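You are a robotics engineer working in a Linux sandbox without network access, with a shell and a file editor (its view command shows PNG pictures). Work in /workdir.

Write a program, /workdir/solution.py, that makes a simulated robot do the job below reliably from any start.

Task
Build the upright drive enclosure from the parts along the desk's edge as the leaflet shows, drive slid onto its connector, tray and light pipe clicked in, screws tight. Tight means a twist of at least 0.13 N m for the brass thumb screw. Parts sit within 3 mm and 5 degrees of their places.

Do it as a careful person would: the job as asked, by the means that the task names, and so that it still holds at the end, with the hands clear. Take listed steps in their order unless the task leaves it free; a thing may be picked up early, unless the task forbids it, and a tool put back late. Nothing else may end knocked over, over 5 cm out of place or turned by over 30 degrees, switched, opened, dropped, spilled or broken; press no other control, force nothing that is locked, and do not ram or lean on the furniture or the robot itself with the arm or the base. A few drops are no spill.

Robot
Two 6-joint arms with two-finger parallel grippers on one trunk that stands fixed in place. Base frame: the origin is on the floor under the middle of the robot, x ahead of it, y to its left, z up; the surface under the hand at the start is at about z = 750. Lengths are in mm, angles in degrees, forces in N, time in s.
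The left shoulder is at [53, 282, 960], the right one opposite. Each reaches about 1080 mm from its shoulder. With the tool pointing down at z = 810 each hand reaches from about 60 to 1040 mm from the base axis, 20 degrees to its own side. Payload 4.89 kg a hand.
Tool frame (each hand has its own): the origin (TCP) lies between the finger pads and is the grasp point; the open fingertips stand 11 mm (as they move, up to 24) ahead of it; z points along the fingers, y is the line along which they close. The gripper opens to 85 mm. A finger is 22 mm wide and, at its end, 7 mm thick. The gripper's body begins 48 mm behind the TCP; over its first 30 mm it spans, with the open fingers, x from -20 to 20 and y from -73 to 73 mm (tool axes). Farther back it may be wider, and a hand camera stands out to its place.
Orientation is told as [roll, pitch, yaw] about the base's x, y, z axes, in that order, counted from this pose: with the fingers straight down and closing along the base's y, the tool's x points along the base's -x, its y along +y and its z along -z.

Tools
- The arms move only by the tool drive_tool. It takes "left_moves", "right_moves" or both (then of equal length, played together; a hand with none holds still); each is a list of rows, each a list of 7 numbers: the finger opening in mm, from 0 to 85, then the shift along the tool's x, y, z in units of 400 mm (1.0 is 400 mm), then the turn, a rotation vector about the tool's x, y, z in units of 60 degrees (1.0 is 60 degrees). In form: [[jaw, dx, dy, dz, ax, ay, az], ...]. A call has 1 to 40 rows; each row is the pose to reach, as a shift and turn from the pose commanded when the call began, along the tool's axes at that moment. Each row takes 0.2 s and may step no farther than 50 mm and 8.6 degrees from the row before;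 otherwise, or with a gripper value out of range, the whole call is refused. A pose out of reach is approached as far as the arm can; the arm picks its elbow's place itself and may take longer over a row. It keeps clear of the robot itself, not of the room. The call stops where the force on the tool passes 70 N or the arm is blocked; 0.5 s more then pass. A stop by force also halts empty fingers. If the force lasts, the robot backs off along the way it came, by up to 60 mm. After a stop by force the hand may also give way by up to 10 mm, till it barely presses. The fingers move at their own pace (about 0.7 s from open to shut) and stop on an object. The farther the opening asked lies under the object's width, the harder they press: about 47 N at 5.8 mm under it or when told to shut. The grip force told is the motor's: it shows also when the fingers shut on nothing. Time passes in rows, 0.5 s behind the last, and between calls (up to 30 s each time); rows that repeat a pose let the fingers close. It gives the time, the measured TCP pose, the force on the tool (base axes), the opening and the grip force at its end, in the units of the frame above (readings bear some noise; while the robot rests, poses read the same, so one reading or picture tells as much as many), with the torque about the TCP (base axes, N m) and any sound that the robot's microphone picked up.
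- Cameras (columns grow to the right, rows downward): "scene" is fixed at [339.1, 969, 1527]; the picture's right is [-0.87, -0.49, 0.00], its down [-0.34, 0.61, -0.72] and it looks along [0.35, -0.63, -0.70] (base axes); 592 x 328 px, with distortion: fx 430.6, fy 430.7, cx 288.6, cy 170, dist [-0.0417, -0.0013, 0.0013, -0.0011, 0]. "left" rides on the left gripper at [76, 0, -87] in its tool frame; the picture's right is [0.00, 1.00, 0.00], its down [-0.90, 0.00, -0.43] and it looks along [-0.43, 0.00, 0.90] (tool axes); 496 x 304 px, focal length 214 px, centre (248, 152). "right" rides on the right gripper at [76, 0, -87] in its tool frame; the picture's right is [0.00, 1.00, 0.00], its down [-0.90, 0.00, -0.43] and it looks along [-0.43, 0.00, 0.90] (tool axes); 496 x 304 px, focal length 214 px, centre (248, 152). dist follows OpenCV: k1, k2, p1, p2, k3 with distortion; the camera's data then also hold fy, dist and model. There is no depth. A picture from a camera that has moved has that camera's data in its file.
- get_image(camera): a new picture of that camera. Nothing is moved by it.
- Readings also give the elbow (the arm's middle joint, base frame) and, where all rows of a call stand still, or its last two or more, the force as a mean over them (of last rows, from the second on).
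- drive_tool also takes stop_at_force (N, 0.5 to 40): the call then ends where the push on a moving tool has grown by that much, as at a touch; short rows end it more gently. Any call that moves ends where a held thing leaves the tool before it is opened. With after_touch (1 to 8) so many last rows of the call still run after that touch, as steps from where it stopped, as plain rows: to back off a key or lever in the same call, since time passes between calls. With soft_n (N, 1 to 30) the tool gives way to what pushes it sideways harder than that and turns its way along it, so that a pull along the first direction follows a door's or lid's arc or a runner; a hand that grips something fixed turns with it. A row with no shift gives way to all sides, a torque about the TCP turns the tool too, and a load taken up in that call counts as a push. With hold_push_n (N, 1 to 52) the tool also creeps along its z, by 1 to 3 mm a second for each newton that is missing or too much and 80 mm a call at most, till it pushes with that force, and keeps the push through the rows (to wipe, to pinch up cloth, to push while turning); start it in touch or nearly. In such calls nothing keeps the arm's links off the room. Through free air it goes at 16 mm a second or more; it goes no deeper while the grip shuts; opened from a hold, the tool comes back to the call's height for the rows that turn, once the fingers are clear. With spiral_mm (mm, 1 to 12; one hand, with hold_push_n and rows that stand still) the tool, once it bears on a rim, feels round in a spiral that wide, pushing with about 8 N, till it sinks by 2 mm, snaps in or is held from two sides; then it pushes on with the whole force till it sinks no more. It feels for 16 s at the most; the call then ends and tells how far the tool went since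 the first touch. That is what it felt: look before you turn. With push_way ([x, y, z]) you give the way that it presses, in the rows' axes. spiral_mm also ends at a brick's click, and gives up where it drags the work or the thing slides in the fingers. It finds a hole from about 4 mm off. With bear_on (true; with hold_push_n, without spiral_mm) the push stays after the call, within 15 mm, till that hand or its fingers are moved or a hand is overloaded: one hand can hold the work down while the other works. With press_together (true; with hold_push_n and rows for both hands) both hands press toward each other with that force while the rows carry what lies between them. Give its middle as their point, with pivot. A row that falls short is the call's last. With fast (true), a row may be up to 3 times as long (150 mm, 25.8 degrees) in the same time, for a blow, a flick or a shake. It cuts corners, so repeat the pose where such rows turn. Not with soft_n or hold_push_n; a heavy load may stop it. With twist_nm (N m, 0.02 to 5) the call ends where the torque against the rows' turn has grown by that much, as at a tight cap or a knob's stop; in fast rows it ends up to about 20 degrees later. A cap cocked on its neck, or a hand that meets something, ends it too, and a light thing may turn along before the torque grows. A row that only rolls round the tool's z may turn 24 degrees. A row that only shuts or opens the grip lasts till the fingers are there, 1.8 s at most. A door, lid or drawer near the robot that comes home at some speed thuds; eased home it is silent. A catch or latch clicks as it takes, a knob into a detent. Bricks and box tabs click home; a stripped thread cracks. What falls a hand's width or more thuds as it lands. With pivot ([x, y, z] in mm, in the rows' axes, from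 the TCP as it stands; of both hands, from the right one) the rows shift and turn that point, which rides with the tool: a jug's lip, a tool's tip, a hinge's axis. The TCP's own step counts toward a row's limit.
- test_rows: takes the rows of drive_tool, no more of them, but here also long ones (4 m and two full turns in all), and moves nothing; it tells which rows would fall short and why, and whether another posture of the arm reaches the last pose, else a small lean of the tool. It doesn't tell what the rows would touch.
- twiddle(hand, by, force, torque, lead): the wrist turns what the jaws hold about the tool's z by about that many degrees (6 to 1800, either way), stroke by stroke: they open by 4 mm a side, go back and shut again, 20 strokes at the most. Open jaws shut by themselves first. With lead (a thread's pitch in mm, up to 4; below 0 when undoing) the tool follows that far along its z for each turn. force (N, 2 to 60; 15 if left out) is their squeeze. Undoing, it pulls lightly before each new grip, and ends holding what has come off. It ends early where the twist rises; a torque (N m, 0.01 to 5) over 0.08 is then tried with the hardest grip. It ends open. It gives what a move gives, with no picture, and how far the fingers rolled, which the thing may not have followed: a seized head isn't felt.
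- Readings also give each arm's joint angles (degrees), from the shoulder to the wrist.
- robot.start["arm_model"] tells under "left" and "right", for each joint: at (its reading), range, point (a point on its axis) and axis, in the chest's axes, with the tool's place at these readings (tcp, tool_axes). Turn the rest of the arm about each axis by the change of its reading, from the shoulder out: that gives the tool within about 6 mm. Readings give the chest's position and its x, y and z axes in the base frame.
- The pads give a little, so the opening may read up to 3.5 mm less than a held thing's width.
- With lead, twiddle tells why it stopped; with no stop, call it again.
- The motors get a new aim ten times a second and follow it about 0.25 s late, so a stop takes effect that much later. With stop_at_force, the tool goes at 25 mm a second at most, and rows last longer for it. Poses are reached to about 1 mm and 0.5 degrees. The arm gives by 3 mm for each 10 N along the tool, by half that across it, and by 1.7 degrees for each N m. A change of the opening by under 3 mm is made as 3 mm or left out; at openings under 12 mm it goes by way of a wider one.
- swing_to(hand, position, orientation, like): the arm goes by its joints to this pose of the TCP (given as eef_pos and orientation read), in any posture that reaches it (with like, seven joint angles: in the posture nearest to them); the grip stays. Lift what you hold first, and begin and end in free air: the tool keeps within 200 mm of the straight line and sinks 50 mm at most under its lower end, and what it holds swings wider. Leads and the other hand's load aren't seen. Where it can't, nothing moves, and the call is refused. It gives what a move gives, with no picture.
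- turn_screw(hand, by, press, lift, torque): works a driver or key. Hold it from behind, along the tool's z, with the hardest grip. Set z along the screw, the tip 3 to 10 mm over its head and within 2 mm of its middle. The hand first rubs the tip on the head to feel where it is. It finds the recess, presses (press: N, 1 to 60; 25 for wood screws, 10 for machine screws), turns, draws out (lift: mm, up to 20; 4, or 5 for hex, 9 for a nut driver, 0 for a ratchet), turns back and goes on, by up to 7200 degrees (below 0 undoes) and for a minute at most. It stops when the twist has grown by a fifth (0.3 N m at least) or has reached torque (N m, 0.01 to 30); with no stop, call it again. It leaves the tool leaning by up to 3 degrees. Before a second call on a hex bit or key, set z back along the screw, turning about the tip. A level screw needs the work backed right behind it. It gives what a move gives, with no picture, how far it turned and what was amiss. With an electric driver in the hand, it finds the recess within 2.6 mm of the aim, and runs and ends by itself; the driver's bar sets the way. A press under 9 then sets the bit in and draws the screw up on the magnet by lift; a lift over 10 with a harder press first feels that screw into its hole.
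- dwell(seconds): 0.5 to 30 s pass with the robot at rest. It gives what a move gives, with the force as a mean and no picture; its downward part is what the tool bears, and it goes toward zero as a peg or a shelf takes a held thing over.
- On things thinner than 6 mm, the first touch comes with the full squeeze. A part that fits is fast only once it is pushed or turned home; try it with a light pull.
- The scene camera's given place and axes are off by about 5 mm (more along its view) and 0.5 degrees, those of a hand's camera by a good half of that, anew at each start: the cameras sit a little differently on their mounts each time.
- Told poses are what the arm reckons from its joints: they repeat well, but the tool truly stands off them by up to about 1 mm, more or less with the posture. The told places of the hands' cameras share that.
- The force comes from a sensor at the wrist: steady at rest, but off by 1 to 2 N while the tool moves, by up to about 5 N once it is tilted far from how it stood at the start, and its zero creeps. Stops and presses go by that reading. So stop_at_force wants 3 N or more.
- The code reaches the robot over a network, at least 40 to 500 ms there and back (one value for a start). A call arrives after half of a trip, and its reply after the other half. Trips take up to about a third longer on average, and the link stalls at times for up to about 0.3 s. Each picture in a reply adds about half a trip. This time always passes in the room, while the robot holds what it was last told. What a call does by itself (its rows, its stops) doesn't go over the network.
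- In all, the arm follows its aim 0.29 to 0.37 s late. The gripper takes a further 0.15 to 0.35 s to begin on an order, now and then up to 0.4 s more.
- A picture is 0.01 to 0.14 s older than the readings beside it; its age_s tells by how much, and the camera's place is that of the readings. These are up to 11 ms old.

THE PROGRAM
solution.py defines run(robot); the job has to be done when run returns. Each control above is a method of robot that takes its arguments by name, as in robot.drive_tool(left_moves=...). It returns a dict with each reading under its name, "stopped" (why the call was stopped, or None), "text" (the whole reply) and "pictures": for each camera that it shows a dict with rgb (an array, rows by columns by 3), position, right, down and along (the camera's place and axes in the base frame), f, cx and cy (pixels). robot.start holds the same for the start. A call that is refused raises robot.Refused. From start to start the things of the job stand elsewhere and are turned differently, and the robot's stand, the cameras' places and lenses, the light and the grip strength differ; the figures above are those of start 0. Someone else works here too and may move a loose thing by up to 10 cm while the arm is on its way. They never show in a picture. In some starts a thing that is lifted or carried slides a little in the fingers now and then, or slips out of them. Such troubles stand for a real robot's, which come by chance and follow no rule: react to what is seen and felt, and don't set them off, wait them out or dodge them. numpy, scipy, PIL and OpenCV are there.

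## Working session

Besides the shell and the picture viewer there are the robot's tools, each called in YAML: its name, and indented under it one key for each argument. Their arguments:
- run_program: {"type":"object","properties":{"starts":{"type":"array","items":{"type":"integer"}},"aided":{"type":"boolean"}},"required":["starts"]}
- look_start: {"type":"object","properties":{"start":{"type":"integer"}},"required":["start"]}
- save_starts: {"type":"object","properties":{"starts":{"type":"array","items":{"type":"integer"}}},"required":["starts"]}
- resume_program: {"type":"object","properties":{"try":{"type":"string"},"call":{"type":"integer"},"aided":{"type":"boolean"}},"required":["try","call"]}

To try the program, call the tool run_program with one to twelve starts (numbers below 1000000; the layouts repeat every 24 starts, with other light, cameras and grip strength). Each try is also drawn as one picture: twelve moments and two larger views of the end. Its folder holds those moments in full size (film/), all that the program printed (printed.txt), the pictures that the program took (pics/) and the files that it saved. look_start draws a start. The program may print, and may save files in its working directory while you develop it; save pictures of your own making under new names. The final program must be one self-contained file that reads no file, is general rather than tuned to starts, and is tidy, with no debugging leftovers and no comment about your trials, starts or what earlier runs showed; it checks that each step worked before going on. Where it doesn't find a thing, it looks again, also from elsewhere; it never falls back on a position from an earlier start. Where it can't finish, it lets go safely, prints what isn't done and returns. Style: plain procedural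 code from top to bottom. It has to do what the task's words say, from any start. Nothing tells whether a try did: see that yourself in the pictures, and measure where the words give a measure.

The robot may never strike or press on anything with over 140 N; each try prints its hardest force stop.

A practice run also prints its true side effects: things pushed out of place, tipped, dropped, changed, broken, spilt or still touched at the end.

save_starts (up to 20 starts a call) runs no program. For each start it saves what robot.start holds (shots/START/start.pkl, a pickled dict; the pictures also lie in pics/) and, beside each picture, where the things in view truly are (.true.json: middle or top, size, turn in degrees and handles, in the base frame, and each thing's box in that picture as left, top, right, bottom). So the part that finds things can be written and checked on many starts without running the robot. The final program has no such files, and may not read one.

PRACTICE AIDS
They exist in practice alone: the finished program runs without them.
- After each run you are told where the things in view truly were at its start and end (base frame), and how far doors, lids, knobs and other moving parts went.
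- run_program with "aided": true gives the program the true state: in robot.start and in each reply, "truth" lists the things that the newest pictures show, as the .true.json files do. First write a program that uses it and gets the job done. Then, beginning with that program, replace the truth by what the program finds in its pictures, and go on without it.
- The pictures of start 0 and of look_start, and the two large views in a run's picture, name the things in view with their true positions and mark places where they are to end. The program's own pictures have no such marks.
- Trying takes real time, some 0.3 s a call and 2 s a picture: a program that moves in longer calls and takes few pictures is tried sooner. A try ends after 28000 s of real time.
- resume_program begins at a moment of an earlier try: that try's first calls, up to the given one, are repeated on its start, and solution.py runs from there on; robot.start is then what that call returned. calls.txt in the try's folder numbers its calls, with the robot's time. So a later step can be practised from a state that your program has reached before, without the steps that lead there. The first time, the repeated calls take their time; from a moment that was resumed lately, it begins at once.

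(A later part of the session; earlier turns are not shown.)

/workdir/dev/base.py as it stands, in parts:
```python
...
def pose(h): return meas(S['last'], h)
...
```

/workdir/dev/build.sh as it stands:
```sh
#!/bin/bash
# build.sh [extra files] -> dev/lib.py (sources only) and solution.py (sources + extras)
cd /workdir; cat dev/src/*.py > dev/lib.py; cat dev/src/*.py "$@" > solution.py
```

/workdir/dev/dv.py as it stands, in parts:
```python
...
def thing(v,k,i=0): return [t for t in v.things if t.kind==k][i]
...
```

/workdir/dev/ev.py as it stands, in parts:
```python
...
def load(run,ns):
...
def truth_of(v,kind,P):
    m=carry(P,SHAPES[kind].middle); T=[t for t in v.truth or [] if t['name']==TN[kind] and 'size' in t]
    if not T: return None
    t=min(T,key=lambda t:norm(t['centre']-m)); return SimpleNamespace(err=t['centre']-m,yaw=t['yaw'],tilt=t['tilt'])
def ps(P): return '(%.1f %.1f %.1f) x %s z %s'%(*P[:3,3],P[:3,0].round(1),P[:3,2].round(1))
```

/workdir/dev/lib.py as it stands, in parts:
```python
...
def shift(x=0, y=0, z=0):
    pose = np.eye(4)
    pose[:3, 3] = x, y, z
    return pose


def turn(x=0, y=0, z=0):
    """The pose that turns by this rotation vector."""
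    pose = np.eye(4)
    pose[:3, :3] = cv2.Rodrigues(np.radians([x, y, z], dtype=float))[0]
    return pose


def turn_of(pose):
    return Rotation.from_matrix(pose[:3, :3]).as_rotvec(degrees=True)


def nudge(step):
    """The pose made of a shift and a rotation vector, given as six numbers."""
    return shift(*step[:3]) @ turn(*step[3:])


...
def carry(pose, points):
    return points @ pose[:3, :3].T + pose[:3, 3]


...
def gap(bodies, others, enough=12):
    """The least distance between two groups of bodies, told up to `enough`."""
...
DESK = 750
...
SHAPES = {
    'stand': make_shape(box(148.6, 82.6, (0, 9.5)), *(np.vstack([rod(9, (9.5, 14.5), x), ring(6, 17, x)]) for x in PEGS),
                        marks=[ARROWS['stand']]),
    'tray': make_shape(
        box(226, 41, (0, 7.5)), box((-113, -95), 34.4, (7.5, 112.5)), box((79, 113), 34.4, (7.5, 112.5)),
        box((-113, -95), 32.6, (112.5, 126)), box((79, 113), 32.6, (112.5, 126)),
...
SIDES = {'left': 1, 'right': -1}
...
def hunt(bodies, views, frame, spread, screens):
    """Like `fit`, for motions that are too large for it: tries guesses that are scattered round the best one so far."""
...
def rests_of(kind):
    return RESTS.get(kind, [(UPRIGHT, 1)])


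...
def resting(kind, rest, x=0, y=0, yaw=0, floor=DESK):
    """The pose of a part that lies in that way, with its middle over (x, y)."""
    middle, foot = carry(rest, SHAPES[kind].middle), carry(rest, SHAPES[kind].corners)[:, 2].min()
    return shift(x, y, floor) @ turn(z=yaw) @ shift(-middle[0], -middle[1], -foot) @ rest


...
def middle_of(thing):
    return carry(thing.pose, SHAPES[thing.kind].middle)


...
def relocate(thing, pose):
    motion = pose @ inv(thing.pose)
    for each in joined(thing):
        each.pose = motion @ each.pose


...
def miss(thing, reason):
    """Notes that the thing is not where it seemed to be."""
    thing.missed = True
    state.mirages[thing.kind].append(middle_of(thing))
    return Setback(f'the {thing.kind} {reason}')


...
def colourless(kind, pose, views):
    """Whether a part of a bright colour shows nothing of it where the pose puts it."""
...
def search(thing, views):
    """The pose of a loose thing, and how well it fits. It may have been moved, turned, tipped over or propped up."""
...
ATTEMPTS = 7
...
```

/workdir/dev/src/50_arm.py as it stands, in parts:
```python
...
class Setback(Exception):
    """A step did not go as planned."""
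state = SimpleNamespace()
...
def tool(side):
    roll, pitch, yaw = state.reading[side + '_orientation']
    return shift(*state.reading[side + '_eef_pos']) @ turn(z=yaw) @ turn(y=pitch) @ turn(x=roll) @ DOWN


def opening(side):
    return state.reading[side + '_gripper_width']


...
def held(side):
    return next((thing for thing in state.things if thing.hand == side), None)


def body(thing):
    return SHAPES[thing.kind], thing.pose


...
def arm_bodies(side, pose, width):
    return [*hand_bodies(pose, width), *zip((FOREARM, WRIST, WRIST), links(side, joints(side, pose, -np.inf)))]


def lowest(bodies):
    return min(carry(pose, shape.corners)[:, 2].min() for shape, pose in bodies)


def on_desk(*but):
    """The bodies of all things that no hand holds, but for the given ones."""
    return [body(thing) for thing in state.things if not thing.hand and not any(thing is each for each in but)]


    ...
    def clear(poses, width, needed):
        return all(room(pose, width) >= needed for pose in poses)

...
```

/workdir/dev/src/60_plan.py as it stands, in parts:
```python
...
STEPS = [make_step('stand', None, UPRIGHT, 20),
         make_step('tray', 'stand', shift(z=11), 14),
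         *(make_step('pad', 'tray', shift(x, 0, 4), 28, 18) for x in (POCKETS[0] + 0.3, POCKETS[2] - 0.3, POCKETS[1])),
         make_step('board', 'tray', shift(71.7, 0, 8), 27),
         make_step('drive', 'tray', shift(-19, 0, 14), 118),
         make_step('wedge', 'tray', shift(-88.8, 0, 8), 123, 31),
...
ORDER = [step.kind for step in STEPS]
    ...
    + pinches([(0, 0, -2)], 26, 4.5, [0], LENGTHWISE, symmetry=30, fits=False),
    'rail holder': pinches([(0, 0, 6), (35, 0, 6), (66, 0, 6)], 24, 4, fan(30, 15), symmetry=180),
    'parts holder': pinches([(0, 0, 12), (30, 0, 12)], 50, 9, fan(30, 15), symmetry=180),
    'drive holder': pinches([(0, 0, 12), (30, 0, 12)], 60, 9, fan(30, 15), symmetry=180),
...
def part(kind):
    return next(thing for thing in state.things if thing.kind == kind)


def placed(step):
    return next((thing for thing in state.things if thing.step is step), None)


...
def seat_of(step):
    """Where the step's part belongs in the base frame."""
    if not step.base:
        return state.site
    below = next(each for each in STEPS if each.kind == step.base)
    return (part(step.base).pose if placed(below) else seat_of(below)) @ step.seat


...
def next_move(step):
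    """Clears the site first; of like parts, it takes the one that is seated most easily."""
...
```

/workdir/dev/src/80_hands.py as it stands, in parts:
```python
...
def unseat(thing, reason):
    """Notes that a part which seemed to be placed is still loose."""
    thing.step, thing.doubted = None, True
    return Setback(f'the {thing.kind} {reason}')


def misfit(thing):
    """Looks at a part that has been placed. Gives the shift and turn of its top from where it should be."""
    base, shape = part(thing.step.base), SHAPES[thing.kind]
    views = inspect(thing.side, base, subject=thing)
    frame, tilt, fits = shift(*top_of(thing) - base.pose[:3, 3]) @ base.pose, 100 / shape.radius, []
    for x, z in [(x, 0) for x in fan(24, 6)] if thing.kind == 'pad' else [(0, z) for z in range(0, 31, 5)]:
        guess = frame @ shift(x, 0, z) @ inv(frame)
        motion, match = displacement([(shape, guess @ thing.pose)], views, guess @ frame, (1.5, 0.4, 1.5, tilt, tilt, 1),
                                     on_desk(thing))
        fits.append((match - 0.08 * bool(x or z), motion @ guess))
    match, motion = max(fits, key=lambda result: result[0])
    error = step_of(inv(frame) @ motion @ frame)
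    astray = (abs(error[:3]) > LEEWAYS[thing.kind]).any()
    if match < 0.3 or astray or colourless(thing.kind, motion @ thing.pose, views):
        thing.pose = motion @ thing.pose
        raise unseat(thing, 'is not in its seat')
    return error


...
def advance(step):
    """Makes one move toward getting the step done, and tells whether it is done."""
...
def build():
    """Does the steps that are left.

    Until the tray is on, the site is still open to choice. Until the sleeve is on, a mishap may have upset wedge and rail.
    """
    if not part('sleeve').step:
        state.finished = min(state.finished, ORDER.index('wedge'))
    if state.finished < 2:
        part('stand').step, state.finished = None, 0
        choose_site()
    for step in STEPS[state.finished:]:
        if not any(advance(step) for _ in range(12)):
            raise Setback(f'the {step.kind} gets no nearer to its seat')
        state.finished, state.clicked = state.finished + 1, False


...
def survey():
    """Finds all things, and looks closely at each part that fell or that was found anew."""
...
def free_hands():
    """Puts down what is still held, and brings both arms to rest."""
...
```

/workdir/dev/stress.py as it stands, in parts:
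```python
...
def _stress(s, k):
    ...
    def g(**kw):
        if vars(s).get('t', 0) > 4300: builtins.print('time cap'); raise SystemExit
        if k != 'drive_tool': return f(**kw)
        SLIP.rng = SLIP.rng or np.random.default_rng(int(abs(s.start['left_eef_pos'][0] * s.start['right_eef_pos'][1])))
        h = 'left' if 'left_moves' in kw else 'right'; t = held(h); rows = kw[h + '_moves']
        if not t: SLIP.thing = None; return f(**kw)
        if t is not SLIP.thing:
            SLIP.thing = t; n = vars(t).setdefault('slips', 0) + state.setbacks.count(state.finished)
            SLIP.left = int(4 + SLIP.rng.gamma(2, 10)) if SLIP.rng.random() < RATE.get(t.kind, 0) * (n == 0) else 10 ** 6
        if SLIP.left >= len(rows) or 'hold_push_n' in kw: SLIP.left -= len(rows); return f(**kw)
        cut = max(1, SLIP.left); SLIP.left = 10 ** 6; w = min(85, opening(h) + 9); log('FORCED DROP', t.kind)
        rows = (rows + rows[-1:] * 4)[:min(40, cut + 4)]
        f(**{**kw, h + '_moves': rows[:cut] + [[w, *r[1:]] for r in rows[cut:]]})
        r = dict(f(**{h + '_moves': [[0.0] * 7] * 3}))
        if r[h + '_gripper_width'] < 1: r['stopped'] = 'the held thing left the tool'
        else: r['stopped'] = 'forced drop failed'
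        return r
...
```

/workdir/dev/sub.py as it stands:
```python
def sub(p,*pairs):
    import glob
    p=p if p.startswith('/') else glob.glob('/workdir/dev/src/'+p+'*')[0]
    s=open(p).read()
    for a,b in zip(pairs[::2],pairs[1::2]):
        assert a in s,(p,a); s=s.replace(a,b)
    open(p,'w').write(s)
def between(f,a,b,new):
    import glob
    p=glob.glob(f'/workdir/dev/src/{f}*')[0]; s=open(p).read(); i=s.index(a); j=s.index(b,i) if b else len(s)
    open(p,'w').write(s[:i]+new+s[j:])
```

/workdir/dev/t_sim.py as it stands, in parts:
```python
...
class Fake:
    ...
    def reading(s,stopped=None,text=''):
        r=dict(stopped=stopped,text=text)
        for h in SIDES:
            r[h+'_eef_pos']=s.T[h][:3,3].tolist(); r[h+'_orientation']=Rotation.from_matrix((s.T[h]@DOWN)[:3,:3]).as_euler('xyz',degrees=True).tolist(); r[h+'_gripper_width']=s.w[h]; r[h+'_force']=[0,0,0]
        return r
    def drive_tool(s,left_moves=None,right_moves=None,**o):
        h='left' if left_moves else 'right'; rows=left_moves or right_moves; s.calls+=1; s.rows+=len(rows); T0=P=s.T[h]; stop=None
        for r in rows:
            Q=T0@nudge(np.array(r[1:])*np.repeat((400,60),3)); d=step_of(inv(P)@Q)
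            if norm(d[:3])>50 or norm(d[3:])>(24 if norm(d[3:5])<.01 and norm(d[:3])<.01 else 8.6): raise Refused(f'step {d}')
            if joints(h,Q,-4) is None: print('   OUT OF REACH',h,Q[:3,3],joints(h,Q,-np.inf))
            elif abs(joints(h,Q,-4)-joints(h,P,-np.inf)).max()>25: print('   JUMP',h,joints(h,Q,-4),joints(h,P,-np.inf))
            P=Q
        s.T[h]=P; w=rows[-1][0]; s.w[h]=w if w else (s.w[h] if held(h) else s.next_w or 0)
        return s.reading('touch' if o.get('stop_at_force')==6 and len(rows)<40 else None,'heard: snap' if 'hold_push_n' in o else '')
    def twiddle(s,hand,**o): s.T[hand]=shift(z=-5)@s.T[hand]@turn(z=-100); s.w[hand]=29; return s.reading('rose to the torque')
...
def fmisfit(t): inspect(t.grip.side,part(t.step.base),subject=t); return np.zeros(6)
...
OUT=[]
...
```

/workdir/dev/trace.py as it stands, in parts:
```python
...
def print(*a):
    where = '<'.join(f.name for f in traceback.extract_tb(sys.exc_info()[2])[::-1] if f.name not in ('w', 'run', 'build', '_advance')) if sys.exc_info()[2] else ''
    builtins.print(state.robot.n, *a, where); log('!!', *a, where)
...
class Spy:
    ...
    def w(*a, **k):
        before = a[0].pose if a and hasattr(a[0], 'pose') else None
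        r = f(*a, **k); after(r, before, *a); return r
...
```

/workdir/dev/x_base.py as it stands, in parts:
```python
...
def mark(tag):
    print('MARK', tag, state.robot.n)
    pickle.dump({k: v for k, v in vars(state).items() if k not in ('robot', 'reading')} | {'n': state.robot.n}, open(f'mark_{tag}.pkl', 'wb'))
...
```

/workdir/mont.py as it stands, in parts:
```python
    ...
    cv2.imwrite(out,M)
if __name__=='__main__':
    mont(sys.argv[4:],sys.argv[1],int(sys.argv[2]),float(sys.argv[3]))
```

```bash
cd /workdir; cat > /tmp/e.py <<'E'
from sub import sub, between
sub('70', """    if fits[0][1] < 0.5:
        for guess in [thing.pose] + [found] * (found is not None):
            motion, match = hunt([(shape, guess)], views, shift(*carry(guess, shape.middle)), (4, 4, 4, 7, 7, 5), screens)
            fits += [(motion @ guess, match)] * int(match > max(0.4, fits[0][1] + 0.12))
""", """    flat, least = fits[0]
    guesses = [guess for guess in (thing.pose, found) if guess is not None and least < 0.5]
    if kind in ROLLS and least < 0.55 and abs(flat[2, :3] @ ROLLS[kind]) < 20:
        guesses += [flat @ shift(*shape.middle) @ turn(*way * ROLLS[kind]) @ shift(*-shape.middle) for way in (1, -1)]
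    for guess in guesses:
        motion, match = hunt([(shape, guess)], views, shift(*carry(guess, shape.middle)), (4, 4, 4, 7, 7, 5), screens)
        if match > max(0.4, least + 0.12) and not colourless(kind, motion @ guess, views):
            fits.append((motion @ guess, match))
""", """         'pipe': (5.5, [turn(x=180)])}
""", """         'pipe': (5.5, [turn(x=180)])}
# How far a bar may be rolled about its length when it lies propped on something.
ROLLS = {'rail': np.array([45, 0, 0]), 'wedge': np.array([0, 0, 45])}
""")
E
dev/py /tmp/e.py; cat > /tmp/a.py <<'E'
from ev import *
for ns in ([528,530],[532,534]):
    V=load('046_start92',ns); t=part('rail'); t0=time.time(); P,m=search(t,V); print(ps(t.pose),'->',ps(P),m,truth_of(V[-1],'rail',P),time.time()-t0)
E
dev/py /tmp/a.py; dev/lg 046_start92 520 560 'track|!!|MOVE|STOCK' | cut -c1-200
```

```text
(724.5 -13.8 754.0) x [-0.1 -1.   0. ] z [-0.  0.  1.] -> (743.7 -17.6 751.4) x [-0.1  1.  -0. ] z [0.6 0.1 0.8] 0.6643738980766832 namespace(err=array([2.37, 0.34, 8.3 ]), yaw=-86.0, tilt=145) 9.047168254852295
(754.7 -16.8 755.3) x [ 0.1 -1.  -0. ] z [-1.  -0.1  0. ] -> (744.3 -17.1 755.7) x [ 0.1 -1.  -0. ] z [0.6 0.  0.8] 0.7131286000492384 namespace(err=array([1.84, 0.04, 3.95]), yaw=-86.0, tilt=145) 10.470198631286621
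523 track rail 0.70 moved [-0. -0. 0. 0. 0. 0.] (724.5 -13.8 754.0 yaw -97.2 up [0. 0.1]) TRUE-mid [23.5 -3.2 5. ] yaw -86 tilt 145
523 MOVE rail : rail (724.5 -13.8 754.0 yaw -97.2 up [0. 0.1]) right z [-0.2 -0.1 -1. ] at [27.2 1. 25.6] -> (664.0 0.0 754.0 yaw 90.0 up [0. 0.])
530 track rail 0.81 moved [-0.8 30.4 1.2 89.6 8.3 8.2] (754.7 -16.8 755.3 yaw -86.7 up [-0. 90.]) TRUE-mid [-3.7 -0. 6.7] yaw -86 tilt 145
534 track rail 0.76 moved [ 0. -0. 0. 0. -0. -0.] (754.7 -16.8 755.3 yaw -86.7 up [-0. 90.]) TRUE-mid [-3.7 -0. 6.7] yaw -86 tilt 145
534 !! Setback: the rail is not where it was. track<track<inspect<pick_up<advance<advance<<genexpr>
```

```bash
cd /workdir; (dev/py dev/t_sim.py 0 7 > /tmp/sim1.txt 2>&1 &) ; cat dev/drops.py; dev/py dev/drops.py 035 036 039 040 045 046 2>&1 | cut -c1-170 | tail -75
```

```text
from ev import *
for f in sorted(sum((glob.glob(f'/workdir/runs/{r}_*/log.txt') for r in sys.argv[1:]),[])):
    run=f.split('/')[-2]; L=open(f).read().split('\n'); kind=z0=None
    for i,l in enumerate(L):
        if m:=re.match(r'\d+ MOVE \w+ : (\w+)',l): kind=m[1]; rows=0; z0=None; relay='->' in l
        m=re.match(r'(\d+) +\. (\S+) (\w) (\d+).*?\[([-\d., ]+)\]',l)
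        if not m: continue
        p=np.array(m[5].split(','),float)
        if 'grasp>set_jaws' in l: z0=p; rows=0
        elif 'left the tool' in l and z0 is not None:
            n=int(m[1]); r=re.search(r'row (\d+)',l); T=[t for v in xviews(run,n,n+45) for t in v.truth or [] if NAMES.get(t['name'])==kind and 'size' in t]
            t=min(T,key=lambda t:norm(t['centre'][:2]-p[:2]),default=None)
            print(run,n,kind,'relay'*relay,m[2].split('>')[-1],'rows',rows+int(r[1] if r else 0),'way',(p-z0).round(),t and ('landed',(t['centre']-p*(1,1,0)).round().tolist(),t['tilt']))
        elif z0 is not None: rows+=int(m[4])
035_start0 720 screw relay settle rows 40 way [-8. 22. 24.] ('landed', [14.0, -9.0, 762.0], 1)
035_start10 84 stand  pick_up rows 7 way [-0.  0. 32.] ('landed', [10.0, 9.0, 760.0], 1)
035_start2 46 rail relay travel rows 16 way [  2.  -6. 170.] ('landed', [22.0, 57.0, 757.0], 180)
035_start2 180 tray  travel rows 14 way [  0.   0. 144.] ('landed', [12.0, -21.0, 813.0], 0)
035_start2 379 pad  travel rows 43 way [-214. -300.   47.] ('landed', [0.0, -14.0, 778.0], 150)
035_start8 47 pad relay travel rows 29 way [-36. 183. 175.] ('landed', [-39.0, -88.0, 755.0], 0)
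035_start8 575 sleeve  pick_up rows 8 way [ 0. -0. 35.] ('landed', [-10.0, 2.0, 812.0], 1)
035_start9 48 stand  travel rows 27 way [-16.  32.  92.] ('landed', [13.0, -18.0, 758.0], 0)
036_start13 163 pad  travel rows 56 way [-172.  352.   48.] ('landed', [1.0, 2.0, 773.0], 16)
036_start13 547 board  pick_up rows 7 way [-0.  0. 35.] ('landed', [-2.0, 73.0, 760.0], 0)
036_start20 118 tray  travel rows 25 way [ 38. 132.  56.] ('landed', [-2.0, -40.0, 813.0], 0)
036_start21 56 stand  pick_up rows 7 way [-0.  1. 26.] ('landed', [11.0, 1.0, 758.0], 0)
039_start1 275 sleeve relay travel rows 34 way [  55. -234.   94.] ('landed', [6.0, 86.0, 810.0], 0)
039_start13 73 pad relay travel rows 37 way [ 121. -122.  147.] ('landed', [72.0, 6.0, 755.0], 0)
039_start19 159 pad  travel rows 25 way [ 17.  66. 171.] ('landed', [101.0, 10.0, 755.0], 180)
039_start19 284 pad  travel rows 25 way [-40.  85. 146.] None
039_start19 569 rail  travel rows 12 way [-0. -0. 88.] ('landed', [1.0, -1.0, 757.0], 0)
039_start19 665 sleeve  travel rows 13 way [ 0. -0. 92.] ('landed', [10.0, -5.0, 810.0], 0)
039_start2 119 tray relay travel rows 54 way [ -94. -202.  178.] ('landed', [96.0, 152.0, 777.0], 84)
039_start2 572 drive  pick_up rows 8 way [ 1. -0. 35.] ('landed', [-1.0, -1.0, 805.0], 90)
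039_start20 574 screw  travel rows 18 way [ -1.   1. 142.] ('landed', [1.0, -0.0, 762.0], 0)
039_start21 89 tray relay travel rows 20 way [-13.  12. 134.] ('landed', [45.0, 88.0, 769.0], 92)
039_start32 234 pad  pick_up rows 7 way [-0.  0. 30.] ('landed', [2.0, 1.0, 755.0], 0)
040_start26 251 pad  travel rows 17 way [-22. -68.  55.] ('landed', [30.0, -38.0, 755.0], 0)
040_start26 316 pad  travel rows 17 way [-23. -75.  41.] ('landed', [-4.0, 36.0, 762.0], 90)
040_start26 383 pad  travel rows 12 way [-14. -29.  42.] ('landed', [-12.0, 44.0, 755.0], 180)
040_start28 517 screw  travel rows 25 way [ 91. 167.  72.] ('landed', [-8.0, -24.0, 762.0], 1)
040_start35 572 sleeve  pick_up rows 7 way [-0. -0. 35.] ('landed', [5.0, -0.0, 810.0], 0)
040_start35 745 screw  travel rows 17 way [-18.  80.  42.] ('landed', [-4.0, -13.0, 760.0], 90)
040_start35 868 pipe  travel rows 19 way [ 14. -70.  81.] ('landed', [-41.0, -89.0, 757.0], 90)
040_start36 311 pad  travel rows 23 way [ 34.  91. 172.] ('landed', [7.0, 6.0, 762.0], 90)
040_start48 550 rail  pick_up rows 7 way [ 0.  0. 33.] ('landed', [0.0, 0.0, 757.0], 0)
045_start72 721 screw relay travel rows 41 way [152. -50.  34.] ('landed', [-7.0, 14.0, 760.0], 90)
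045_start72 875 pipe  travel rows 22 way [-59. -65. 117.] ('landed', [-52.0, -25.0, 757.0], 90)
045_start80 579 screw  pick_up rows 5 way [ 0.  0. 22.] ('landed', [-0.0, -0.0, 762.0], 0)
045_start80 678 pipe  travel rows 43 way [11. 97. 96.] ('landed', [-4.0, -12.0, 757.0], 90)
045_start81 313 board  travel rows 28 way [169. 164.  32.] ('landed', [24.0, -58.0, 760.0], 0)
045_start81 431 drive  pick_up rows 7 way [ 1. -0. 35.] ('landed', [-2.0, 1.0, 805.0], 90)
045_start81 664 screw  travel rows 37 way [ 81. 273.  97.] ('landed', [4.0, -8.0, 762.0], 0)
045_start82 376 pad relay pick_up rows 4 way [-0. -1. 10.] ('landed', [34.0, 3.0, 755.0], 0)
046_start84 528 rail  travel rows 22 way [-39. -85. 148.] ('landed', [9.0, 21.0, 757.0], 0)
046_start84 897 sleeve  travel rows 18 way [14. 67. 39.] ('landed', [-22.0, -22.0, 810.0], 0)
046_start85 566 sleeve  travel rows 16 way [ -1.   0. 141.] ('landed', [1.0, -3.0, 810.0], 0)
046_start85 674 screw  travel rows 15 way [-37.  50.  42.] ('landed', [12.0, -11.0, 760.0], 90)
046_start85 736 screw relay travel rows 13 way [-32.   6.  55.] ('landed', [3.0, 1.0, 761.0], 180)
046_start85 818 screw relay travel rows 26 way [ 6. -4. 43.] ('landed', [6.0, 35.0, 760.0], 90)
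046_start86 531 sleeve  pick_up rows 7 way [-0.  0. 35.] ('landed', [-0.0, 3.0, 810.0], 0)
046_start86 594 sleeve  pick_up rows 7 way [ 0.  0. 34.] ('landed', [0.0, 2.0, 810.0], 0)
046_start86 702 screw  travel rows 26 way [137. -16. 119.] ('landed', [3.0, -3.0, 760.0], 90)
046_start92 478 rail  travel rows 13 way [ 2.  2. 62.] ('landed', [27.0, 26.0, 762.0], 145)
```

```bash
cd /workdir; cat > dev/t_fuzz.py <<'E'
"""planner fuzz: from recorded marks, with random drops / displacements. usage: t_fuzz.py first last [v]"""
import sys; ARGS=sys.argv[1:]; sys.argv=sys.argv[:1]
from t_sim import *
import t_sim
VERB=len(ARGS)>2
MARKS=sorted(f for r in('045','046') for f in glob.glob(f'runs/{r}_*/mark_*.pkl'))
W=SimpleNamespace()
def real(t): return t.pose if getattr(t,'real',None) is None else t.real
def world(*but): return [(SHAPES[t.kind],real(t)) for t in state.things if not t.hand and not any(t is b for b in but)]
def landing(t):
    rng=W.rng; k=t.kind; sh=SHAPES[k]; c=middle_of(t); h=lowest([body(t)])-DESK; others=world(t)
    R=[r for r in rests_of(k) if r[1]>.35]
    if k in('sleeve','tray','stand','drive') and rng.random()<.7 or h<40 and rng.random()<.4: rest=turn(z=rng.normal()*5)@turn(*turn_of(t.pose)); yaw=0
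    else:
        if k in('wedge','board','rail','drive'): R=[r for r in R if np.ptp(carry(r[0],sh.corners)[:,2])<45]
        if k=='sleeve': R=R[1:3]
        rest=R[rng.integers(len(R))][0]; yaw=rng.uniform(0,360)
    for i in range(400):
        xy=c[:2]+rng.normal(size=2)*(np.clip(.3*h,8,45)+i/4)
        if not(state.front+8<xy[0]<state.front+380): continue
        floor=DESK
        for u in state.things:
            if u.kind in('rail holder','parts holder','stand') and u is not t and not u.hand:
                q=carry(inv(real(u)),np.r_[xy,DESK]); s0=SHAPES[u.kind].solids[0]
                if (abs(q[:2])<s0.max(0)[:2]-3).all(): floor=DESK+s0[:,2].max()+.3
        P=resting(k,rest,*xy,yaw,floor)
        if gap([(sh,P)],others)>0.1 and gap([(sh,shift(z=30)@P)],others)>0.1:
            if rng.random()<.3 and floor==DESK:
                d=turn(z=rng.uniform(0,360))[:2,0]
                for j in range(1,30):
                    if gap([(sh,shift(*d*j)@P)],others)<.1: P=shift(*d*(j-1))@P; break
            if carry(P,sh.middle)[0]>state.front+5: return P
    return t.origin
class Fuzzy(Fake):
    def drive_tool(s,left_moves=None,right_moves=None,**o):
        h='left' if left_moves else 'right'; rows=left_moves or right_moves; t=held(h); T0=s.T[h]
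        names=[f.name for f in traceback.extract_stack()]
        if t and W.drops and 'hold_push_n' not in o and ('travel' in names or 'pick_up' in names) and s.w[h]>0:
            if W.left<len(rows):
                Fake.drive_tool(s,**{h+'_moves':rows[:W.left+1]}); t.pose=s.T[h]@t.in_hand; t.real=landing(t); s.w[h]=0
                W.drops-=1; W.left=int(4+W.rng.gamma(2,8)); OUT.append(f'DROP {t.kind} {ps(t.real)}'); return s.reading('the held thing left the tool')
            W.left-=len(rows)
        if 'travel' in names:
            for r in rows[::2]:
                Q=T0@nudge(np.array(r[1:])*np.repeat((400,60),3)); O=on_desk()
                g=min(gap(arm_bodies(h,Q,s.w[h] if t else r[0]),O),gap([(SHAPES[t.kind],Q@t.in_hand)],O) if t else 9)
                if g<-1.5: OUT.append(f'HIT{g:.0f}@'+'>'.join(n for n in names[-6:-2])); break
        return Fake.drive_tool(s,left_moves,right_moves,**o)
def noisy(t):
    c=shift(*middle_of(t)); relocate(t,shift(*W.rng.normal(size=2)*.2)@c@turn(z=W.rng.normal()*.2)@inv(c)@t.pose)
def ftrack(t,views):
    t.doubted=t.missed=False
    if getattr(t,'real',None) is not None:
        if norm(carry(t.real,SHAPES[t.kind].middle)[:2]-middle_of(t)[:2])>120: raise miss(t,'is not where it was')
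        t.pose,t.real=t.real,None
    noisy(t)
def fstock(views):
    for t in state.things:
        if getattr(t,'real',None) is not None and not t.step: t.pose,t.real,t.doubted,t.side=t.real,None,True,'left' if t.real[1,3]>0 else 'right'
        t.missed=False
def fmis(t):
    if getattr(t,'real',None) is not None: raise unseat(t,'is not in its seat')
    return fmisfit(t)
lib.track=ftrack; lib.take_stock=fstock; lib.overview=lambda a:None; lib.misfit=fmis; lib.adopt=lambda *a:None
_adv=lib.advance
def fadv(step):
    if state.finished>=W.until: raise Stop
    return _adv(step)
lib.advance=fadv
def fprint(m):
    OUT.append('!!'+m[9:]+'<'+'<'.join(f.name for f in traceback.extract_tb(sys.exc_info()[2])[:1:-1] if f.name not in('fadv','advance','<genexpr>','build','fnm'))[:50])
def rest_of_job():
    steps=list(STEPS[state.finished:]); state.spare=6
    for _ in range(40):
        if not steps: return True
        try: t,h=lib.next_move(steps[0])
        except Setback as e: OUT.append('LATER '+str(e)); return False
        P=seat_of(steps[0]) if h.spot is None else h.spot
        if t.step: relocate(t,P); state.site=part('stand').pose
        else: t.pose=P
        if h.spot is None: t.step=steps.pop(0); state.finished+=1
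    OUT.append('LATER loops'); return False
def trial(seed):
    rng=W.rng=np.random.default_rng(seed); OUT.clear()
    while True:
        f=MARKS[rng.integers(len(MARKS))]; run_,n=f.split('/')[1],f.split('_')[-2]; mark(run_,n)
        if not state.setbacks and not placed(STEPS[state.finished]) and not any(t.hand for t in state.things): break
    r=state.robot=Fuzzy(); r.T={h:tool(h) for h in SIDES}; r.w={h:opening(h) for h in SIDES}; state.reading=r.reading(); W.until=state.finished+1; first=state.finished
    for t in state.things: t.real=None
    W.drops=1+(rng.random()<.2); W.left=int(4+rng.gamma(2,8))
    if rng.random()<.25:
        W.drops=0; C=[t for t in state.things if not t.step and t.kind in ORDER and t.pose[2,3]<775 and lowest([body(t)])<752]; t=C[rng.integers(len(C))] if C else None
        for _ in range(200*bool(t)):
            c=shift(*middle_of(t)); P=shift(*turn(z=rng.uniform(0,360))[:2,0]*rng.uniform(30,100))@c@turn(z=rng.normal()*15)@inv(c)@t.pose
            if gap([(SHAPES[t.kind],P)],world(t))>3 and carry(P,SHAPES[t.kind].corners)[:,0].min()>state.front: t.pose=P; OUT.append(f'MOVED {t.kind} {ps(P)}'); break
    t0=time.time(); ok=False
    while state.setbacks.count(state.finished)<ATTEMPTS:
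        try:
            if state.setbacks: free_hands(); survey(); build()
            else:
                for _ in range(12):
                    if lib.advance(STEPS[state.finished]): state.finished+=1; break
                else: raise Setback('no nearer')
            raise Stop
        except (Setback,Refused) as e: fprint('Setback: '+str(e)); state.setbacks.append(state.finished)
        except Stop: ok=True; break
        if time.time()-t0>400: OUT.append('SLOW'); break
    if not ok: pickle.dump(([dict(vars(t),step=t.step and [x is t.step for x in STEPS].index(True)) for t in state.things],state.site),open(f'/tmp/fuzz{seed}.pkl','wb'))
    n0=len(OUT); ok=ok and rest_of_job()
    print(seed,'ok' if ok else 'FAIL',run_,n,ORDER[first],'%.0fs'%(time.time()-t0),len(state.setbacks),'|',*[o for i,o in enumerate(OUT) if not ok or VERB or i<n0 or '->' in o],flush=True)
if __name__=='__main__':
    for seed in range(int(ARGS[0]),int(ARGS[1])):
        try: trial(seed)
        except Exception: print(seed,'CRASH',traceback.format_exc()[-900:],flush=True)
E
timeout 400 dev/py dev/t_fuzz.py 0 10 2>&1 | cut -c1-330; cat /tmp/sim1.txt
```

```text
0 ok 046_start92 299 board 19s 1 | board:r7 DROP board (838,-226,-97) !!something has slipped from the right hand<drive<travel<fit_in board:r7 screw:l31->(836,200,0) pipe:r35->(808,-190,-90 lying)
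1 ok 045_start82 61 tray 159s 1 | pad:r32->(684,-60,30) stand:l6 tray:r32->(780,-567,180 lying) tray:r38->(856,-312,90) tray:r7 screw:r23->(684,-4,0) screw:l31->(684,-4,0)
2 ok 045_start78 576 rail 11s 1 | rail:r8 DROP rail (890,-146,162) !!something has slipped from the right hand<drive<travel<fit_in rail:r9
3 ok 046_start91 243 pad 13s 0 | MOVED sleeve (895,156,141) pad:r10
4 ok 046_start88 220 pad 30s 1 | pad:l9 DROP pad (712,175,172 lying) !!something has slipped from the left hand<drive<travel<fit_in pad:l10 pad:l38->(896,100,0) rail:l51->(872,303,-90 lying) screw:l30->(900,200,0)
5 ok 046_start90 41 tray 34s 0 | MOVED rail (860,-118,117) sleeve:r37->(764,-500,120) rail:r32->(672,100,90) tray:r7 screw:r23->(812,-160,0)
6 ok 045_start80 522 screw 15s 1 | screw:l9 DROP screw (781,227,-77 lying) !!something has slipped from the left hand<drive<travel<fit_in screw:l9 screw:l34->(728,72,0)
7 ok 046_start94 480 sleeve 11s 1 | sleeve:l7 DROP sleeve (887,142,166) !!something has slipped from the left hand<drive<travel<fit_in sleeve:l7 pipe:r33->(681,-54,-60 lying)
8 ok 046_start88 106 tray 104s 1 | stand:l5 tray:r8 sleeve:l44->(880,-188,120) rail:l51->(872,303,-90 lying) screw:l30->(892,200,0)
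   The enclosure is built.
0 calls 479 pics 137 159s (730,-2,-80) pad:r24->(856,-272,60) rail:r25->(772,-472,120) tray:r44->(824,-592,180) sleeve:l41->(912,0,-90) screw:r35->(868,-204,0) pipe:l38->(892,-2,-90 lying)
   The enclosure is built.
7 calls 428 pics 125 144s (852,28,90) rail:r29->(748,-364,0) sleeve:l37->(820,-232,120) pipe:r37->(680,54,90 lying)
```

```bash
cd /workdir; rm -rf dev/src047; cp -r dev/src dev/src047; dev/build.sh dev/trace.py; rm -f dev/stop; python3 -c "import ast;ast.parse(open('solution.py').read())"; nohup nice -n 19 dev/py dev/t_fuzz.py 9 400 > /tmp/fuzz.txt 2>&1 &
sleep 5
```

```text
(no output)
```

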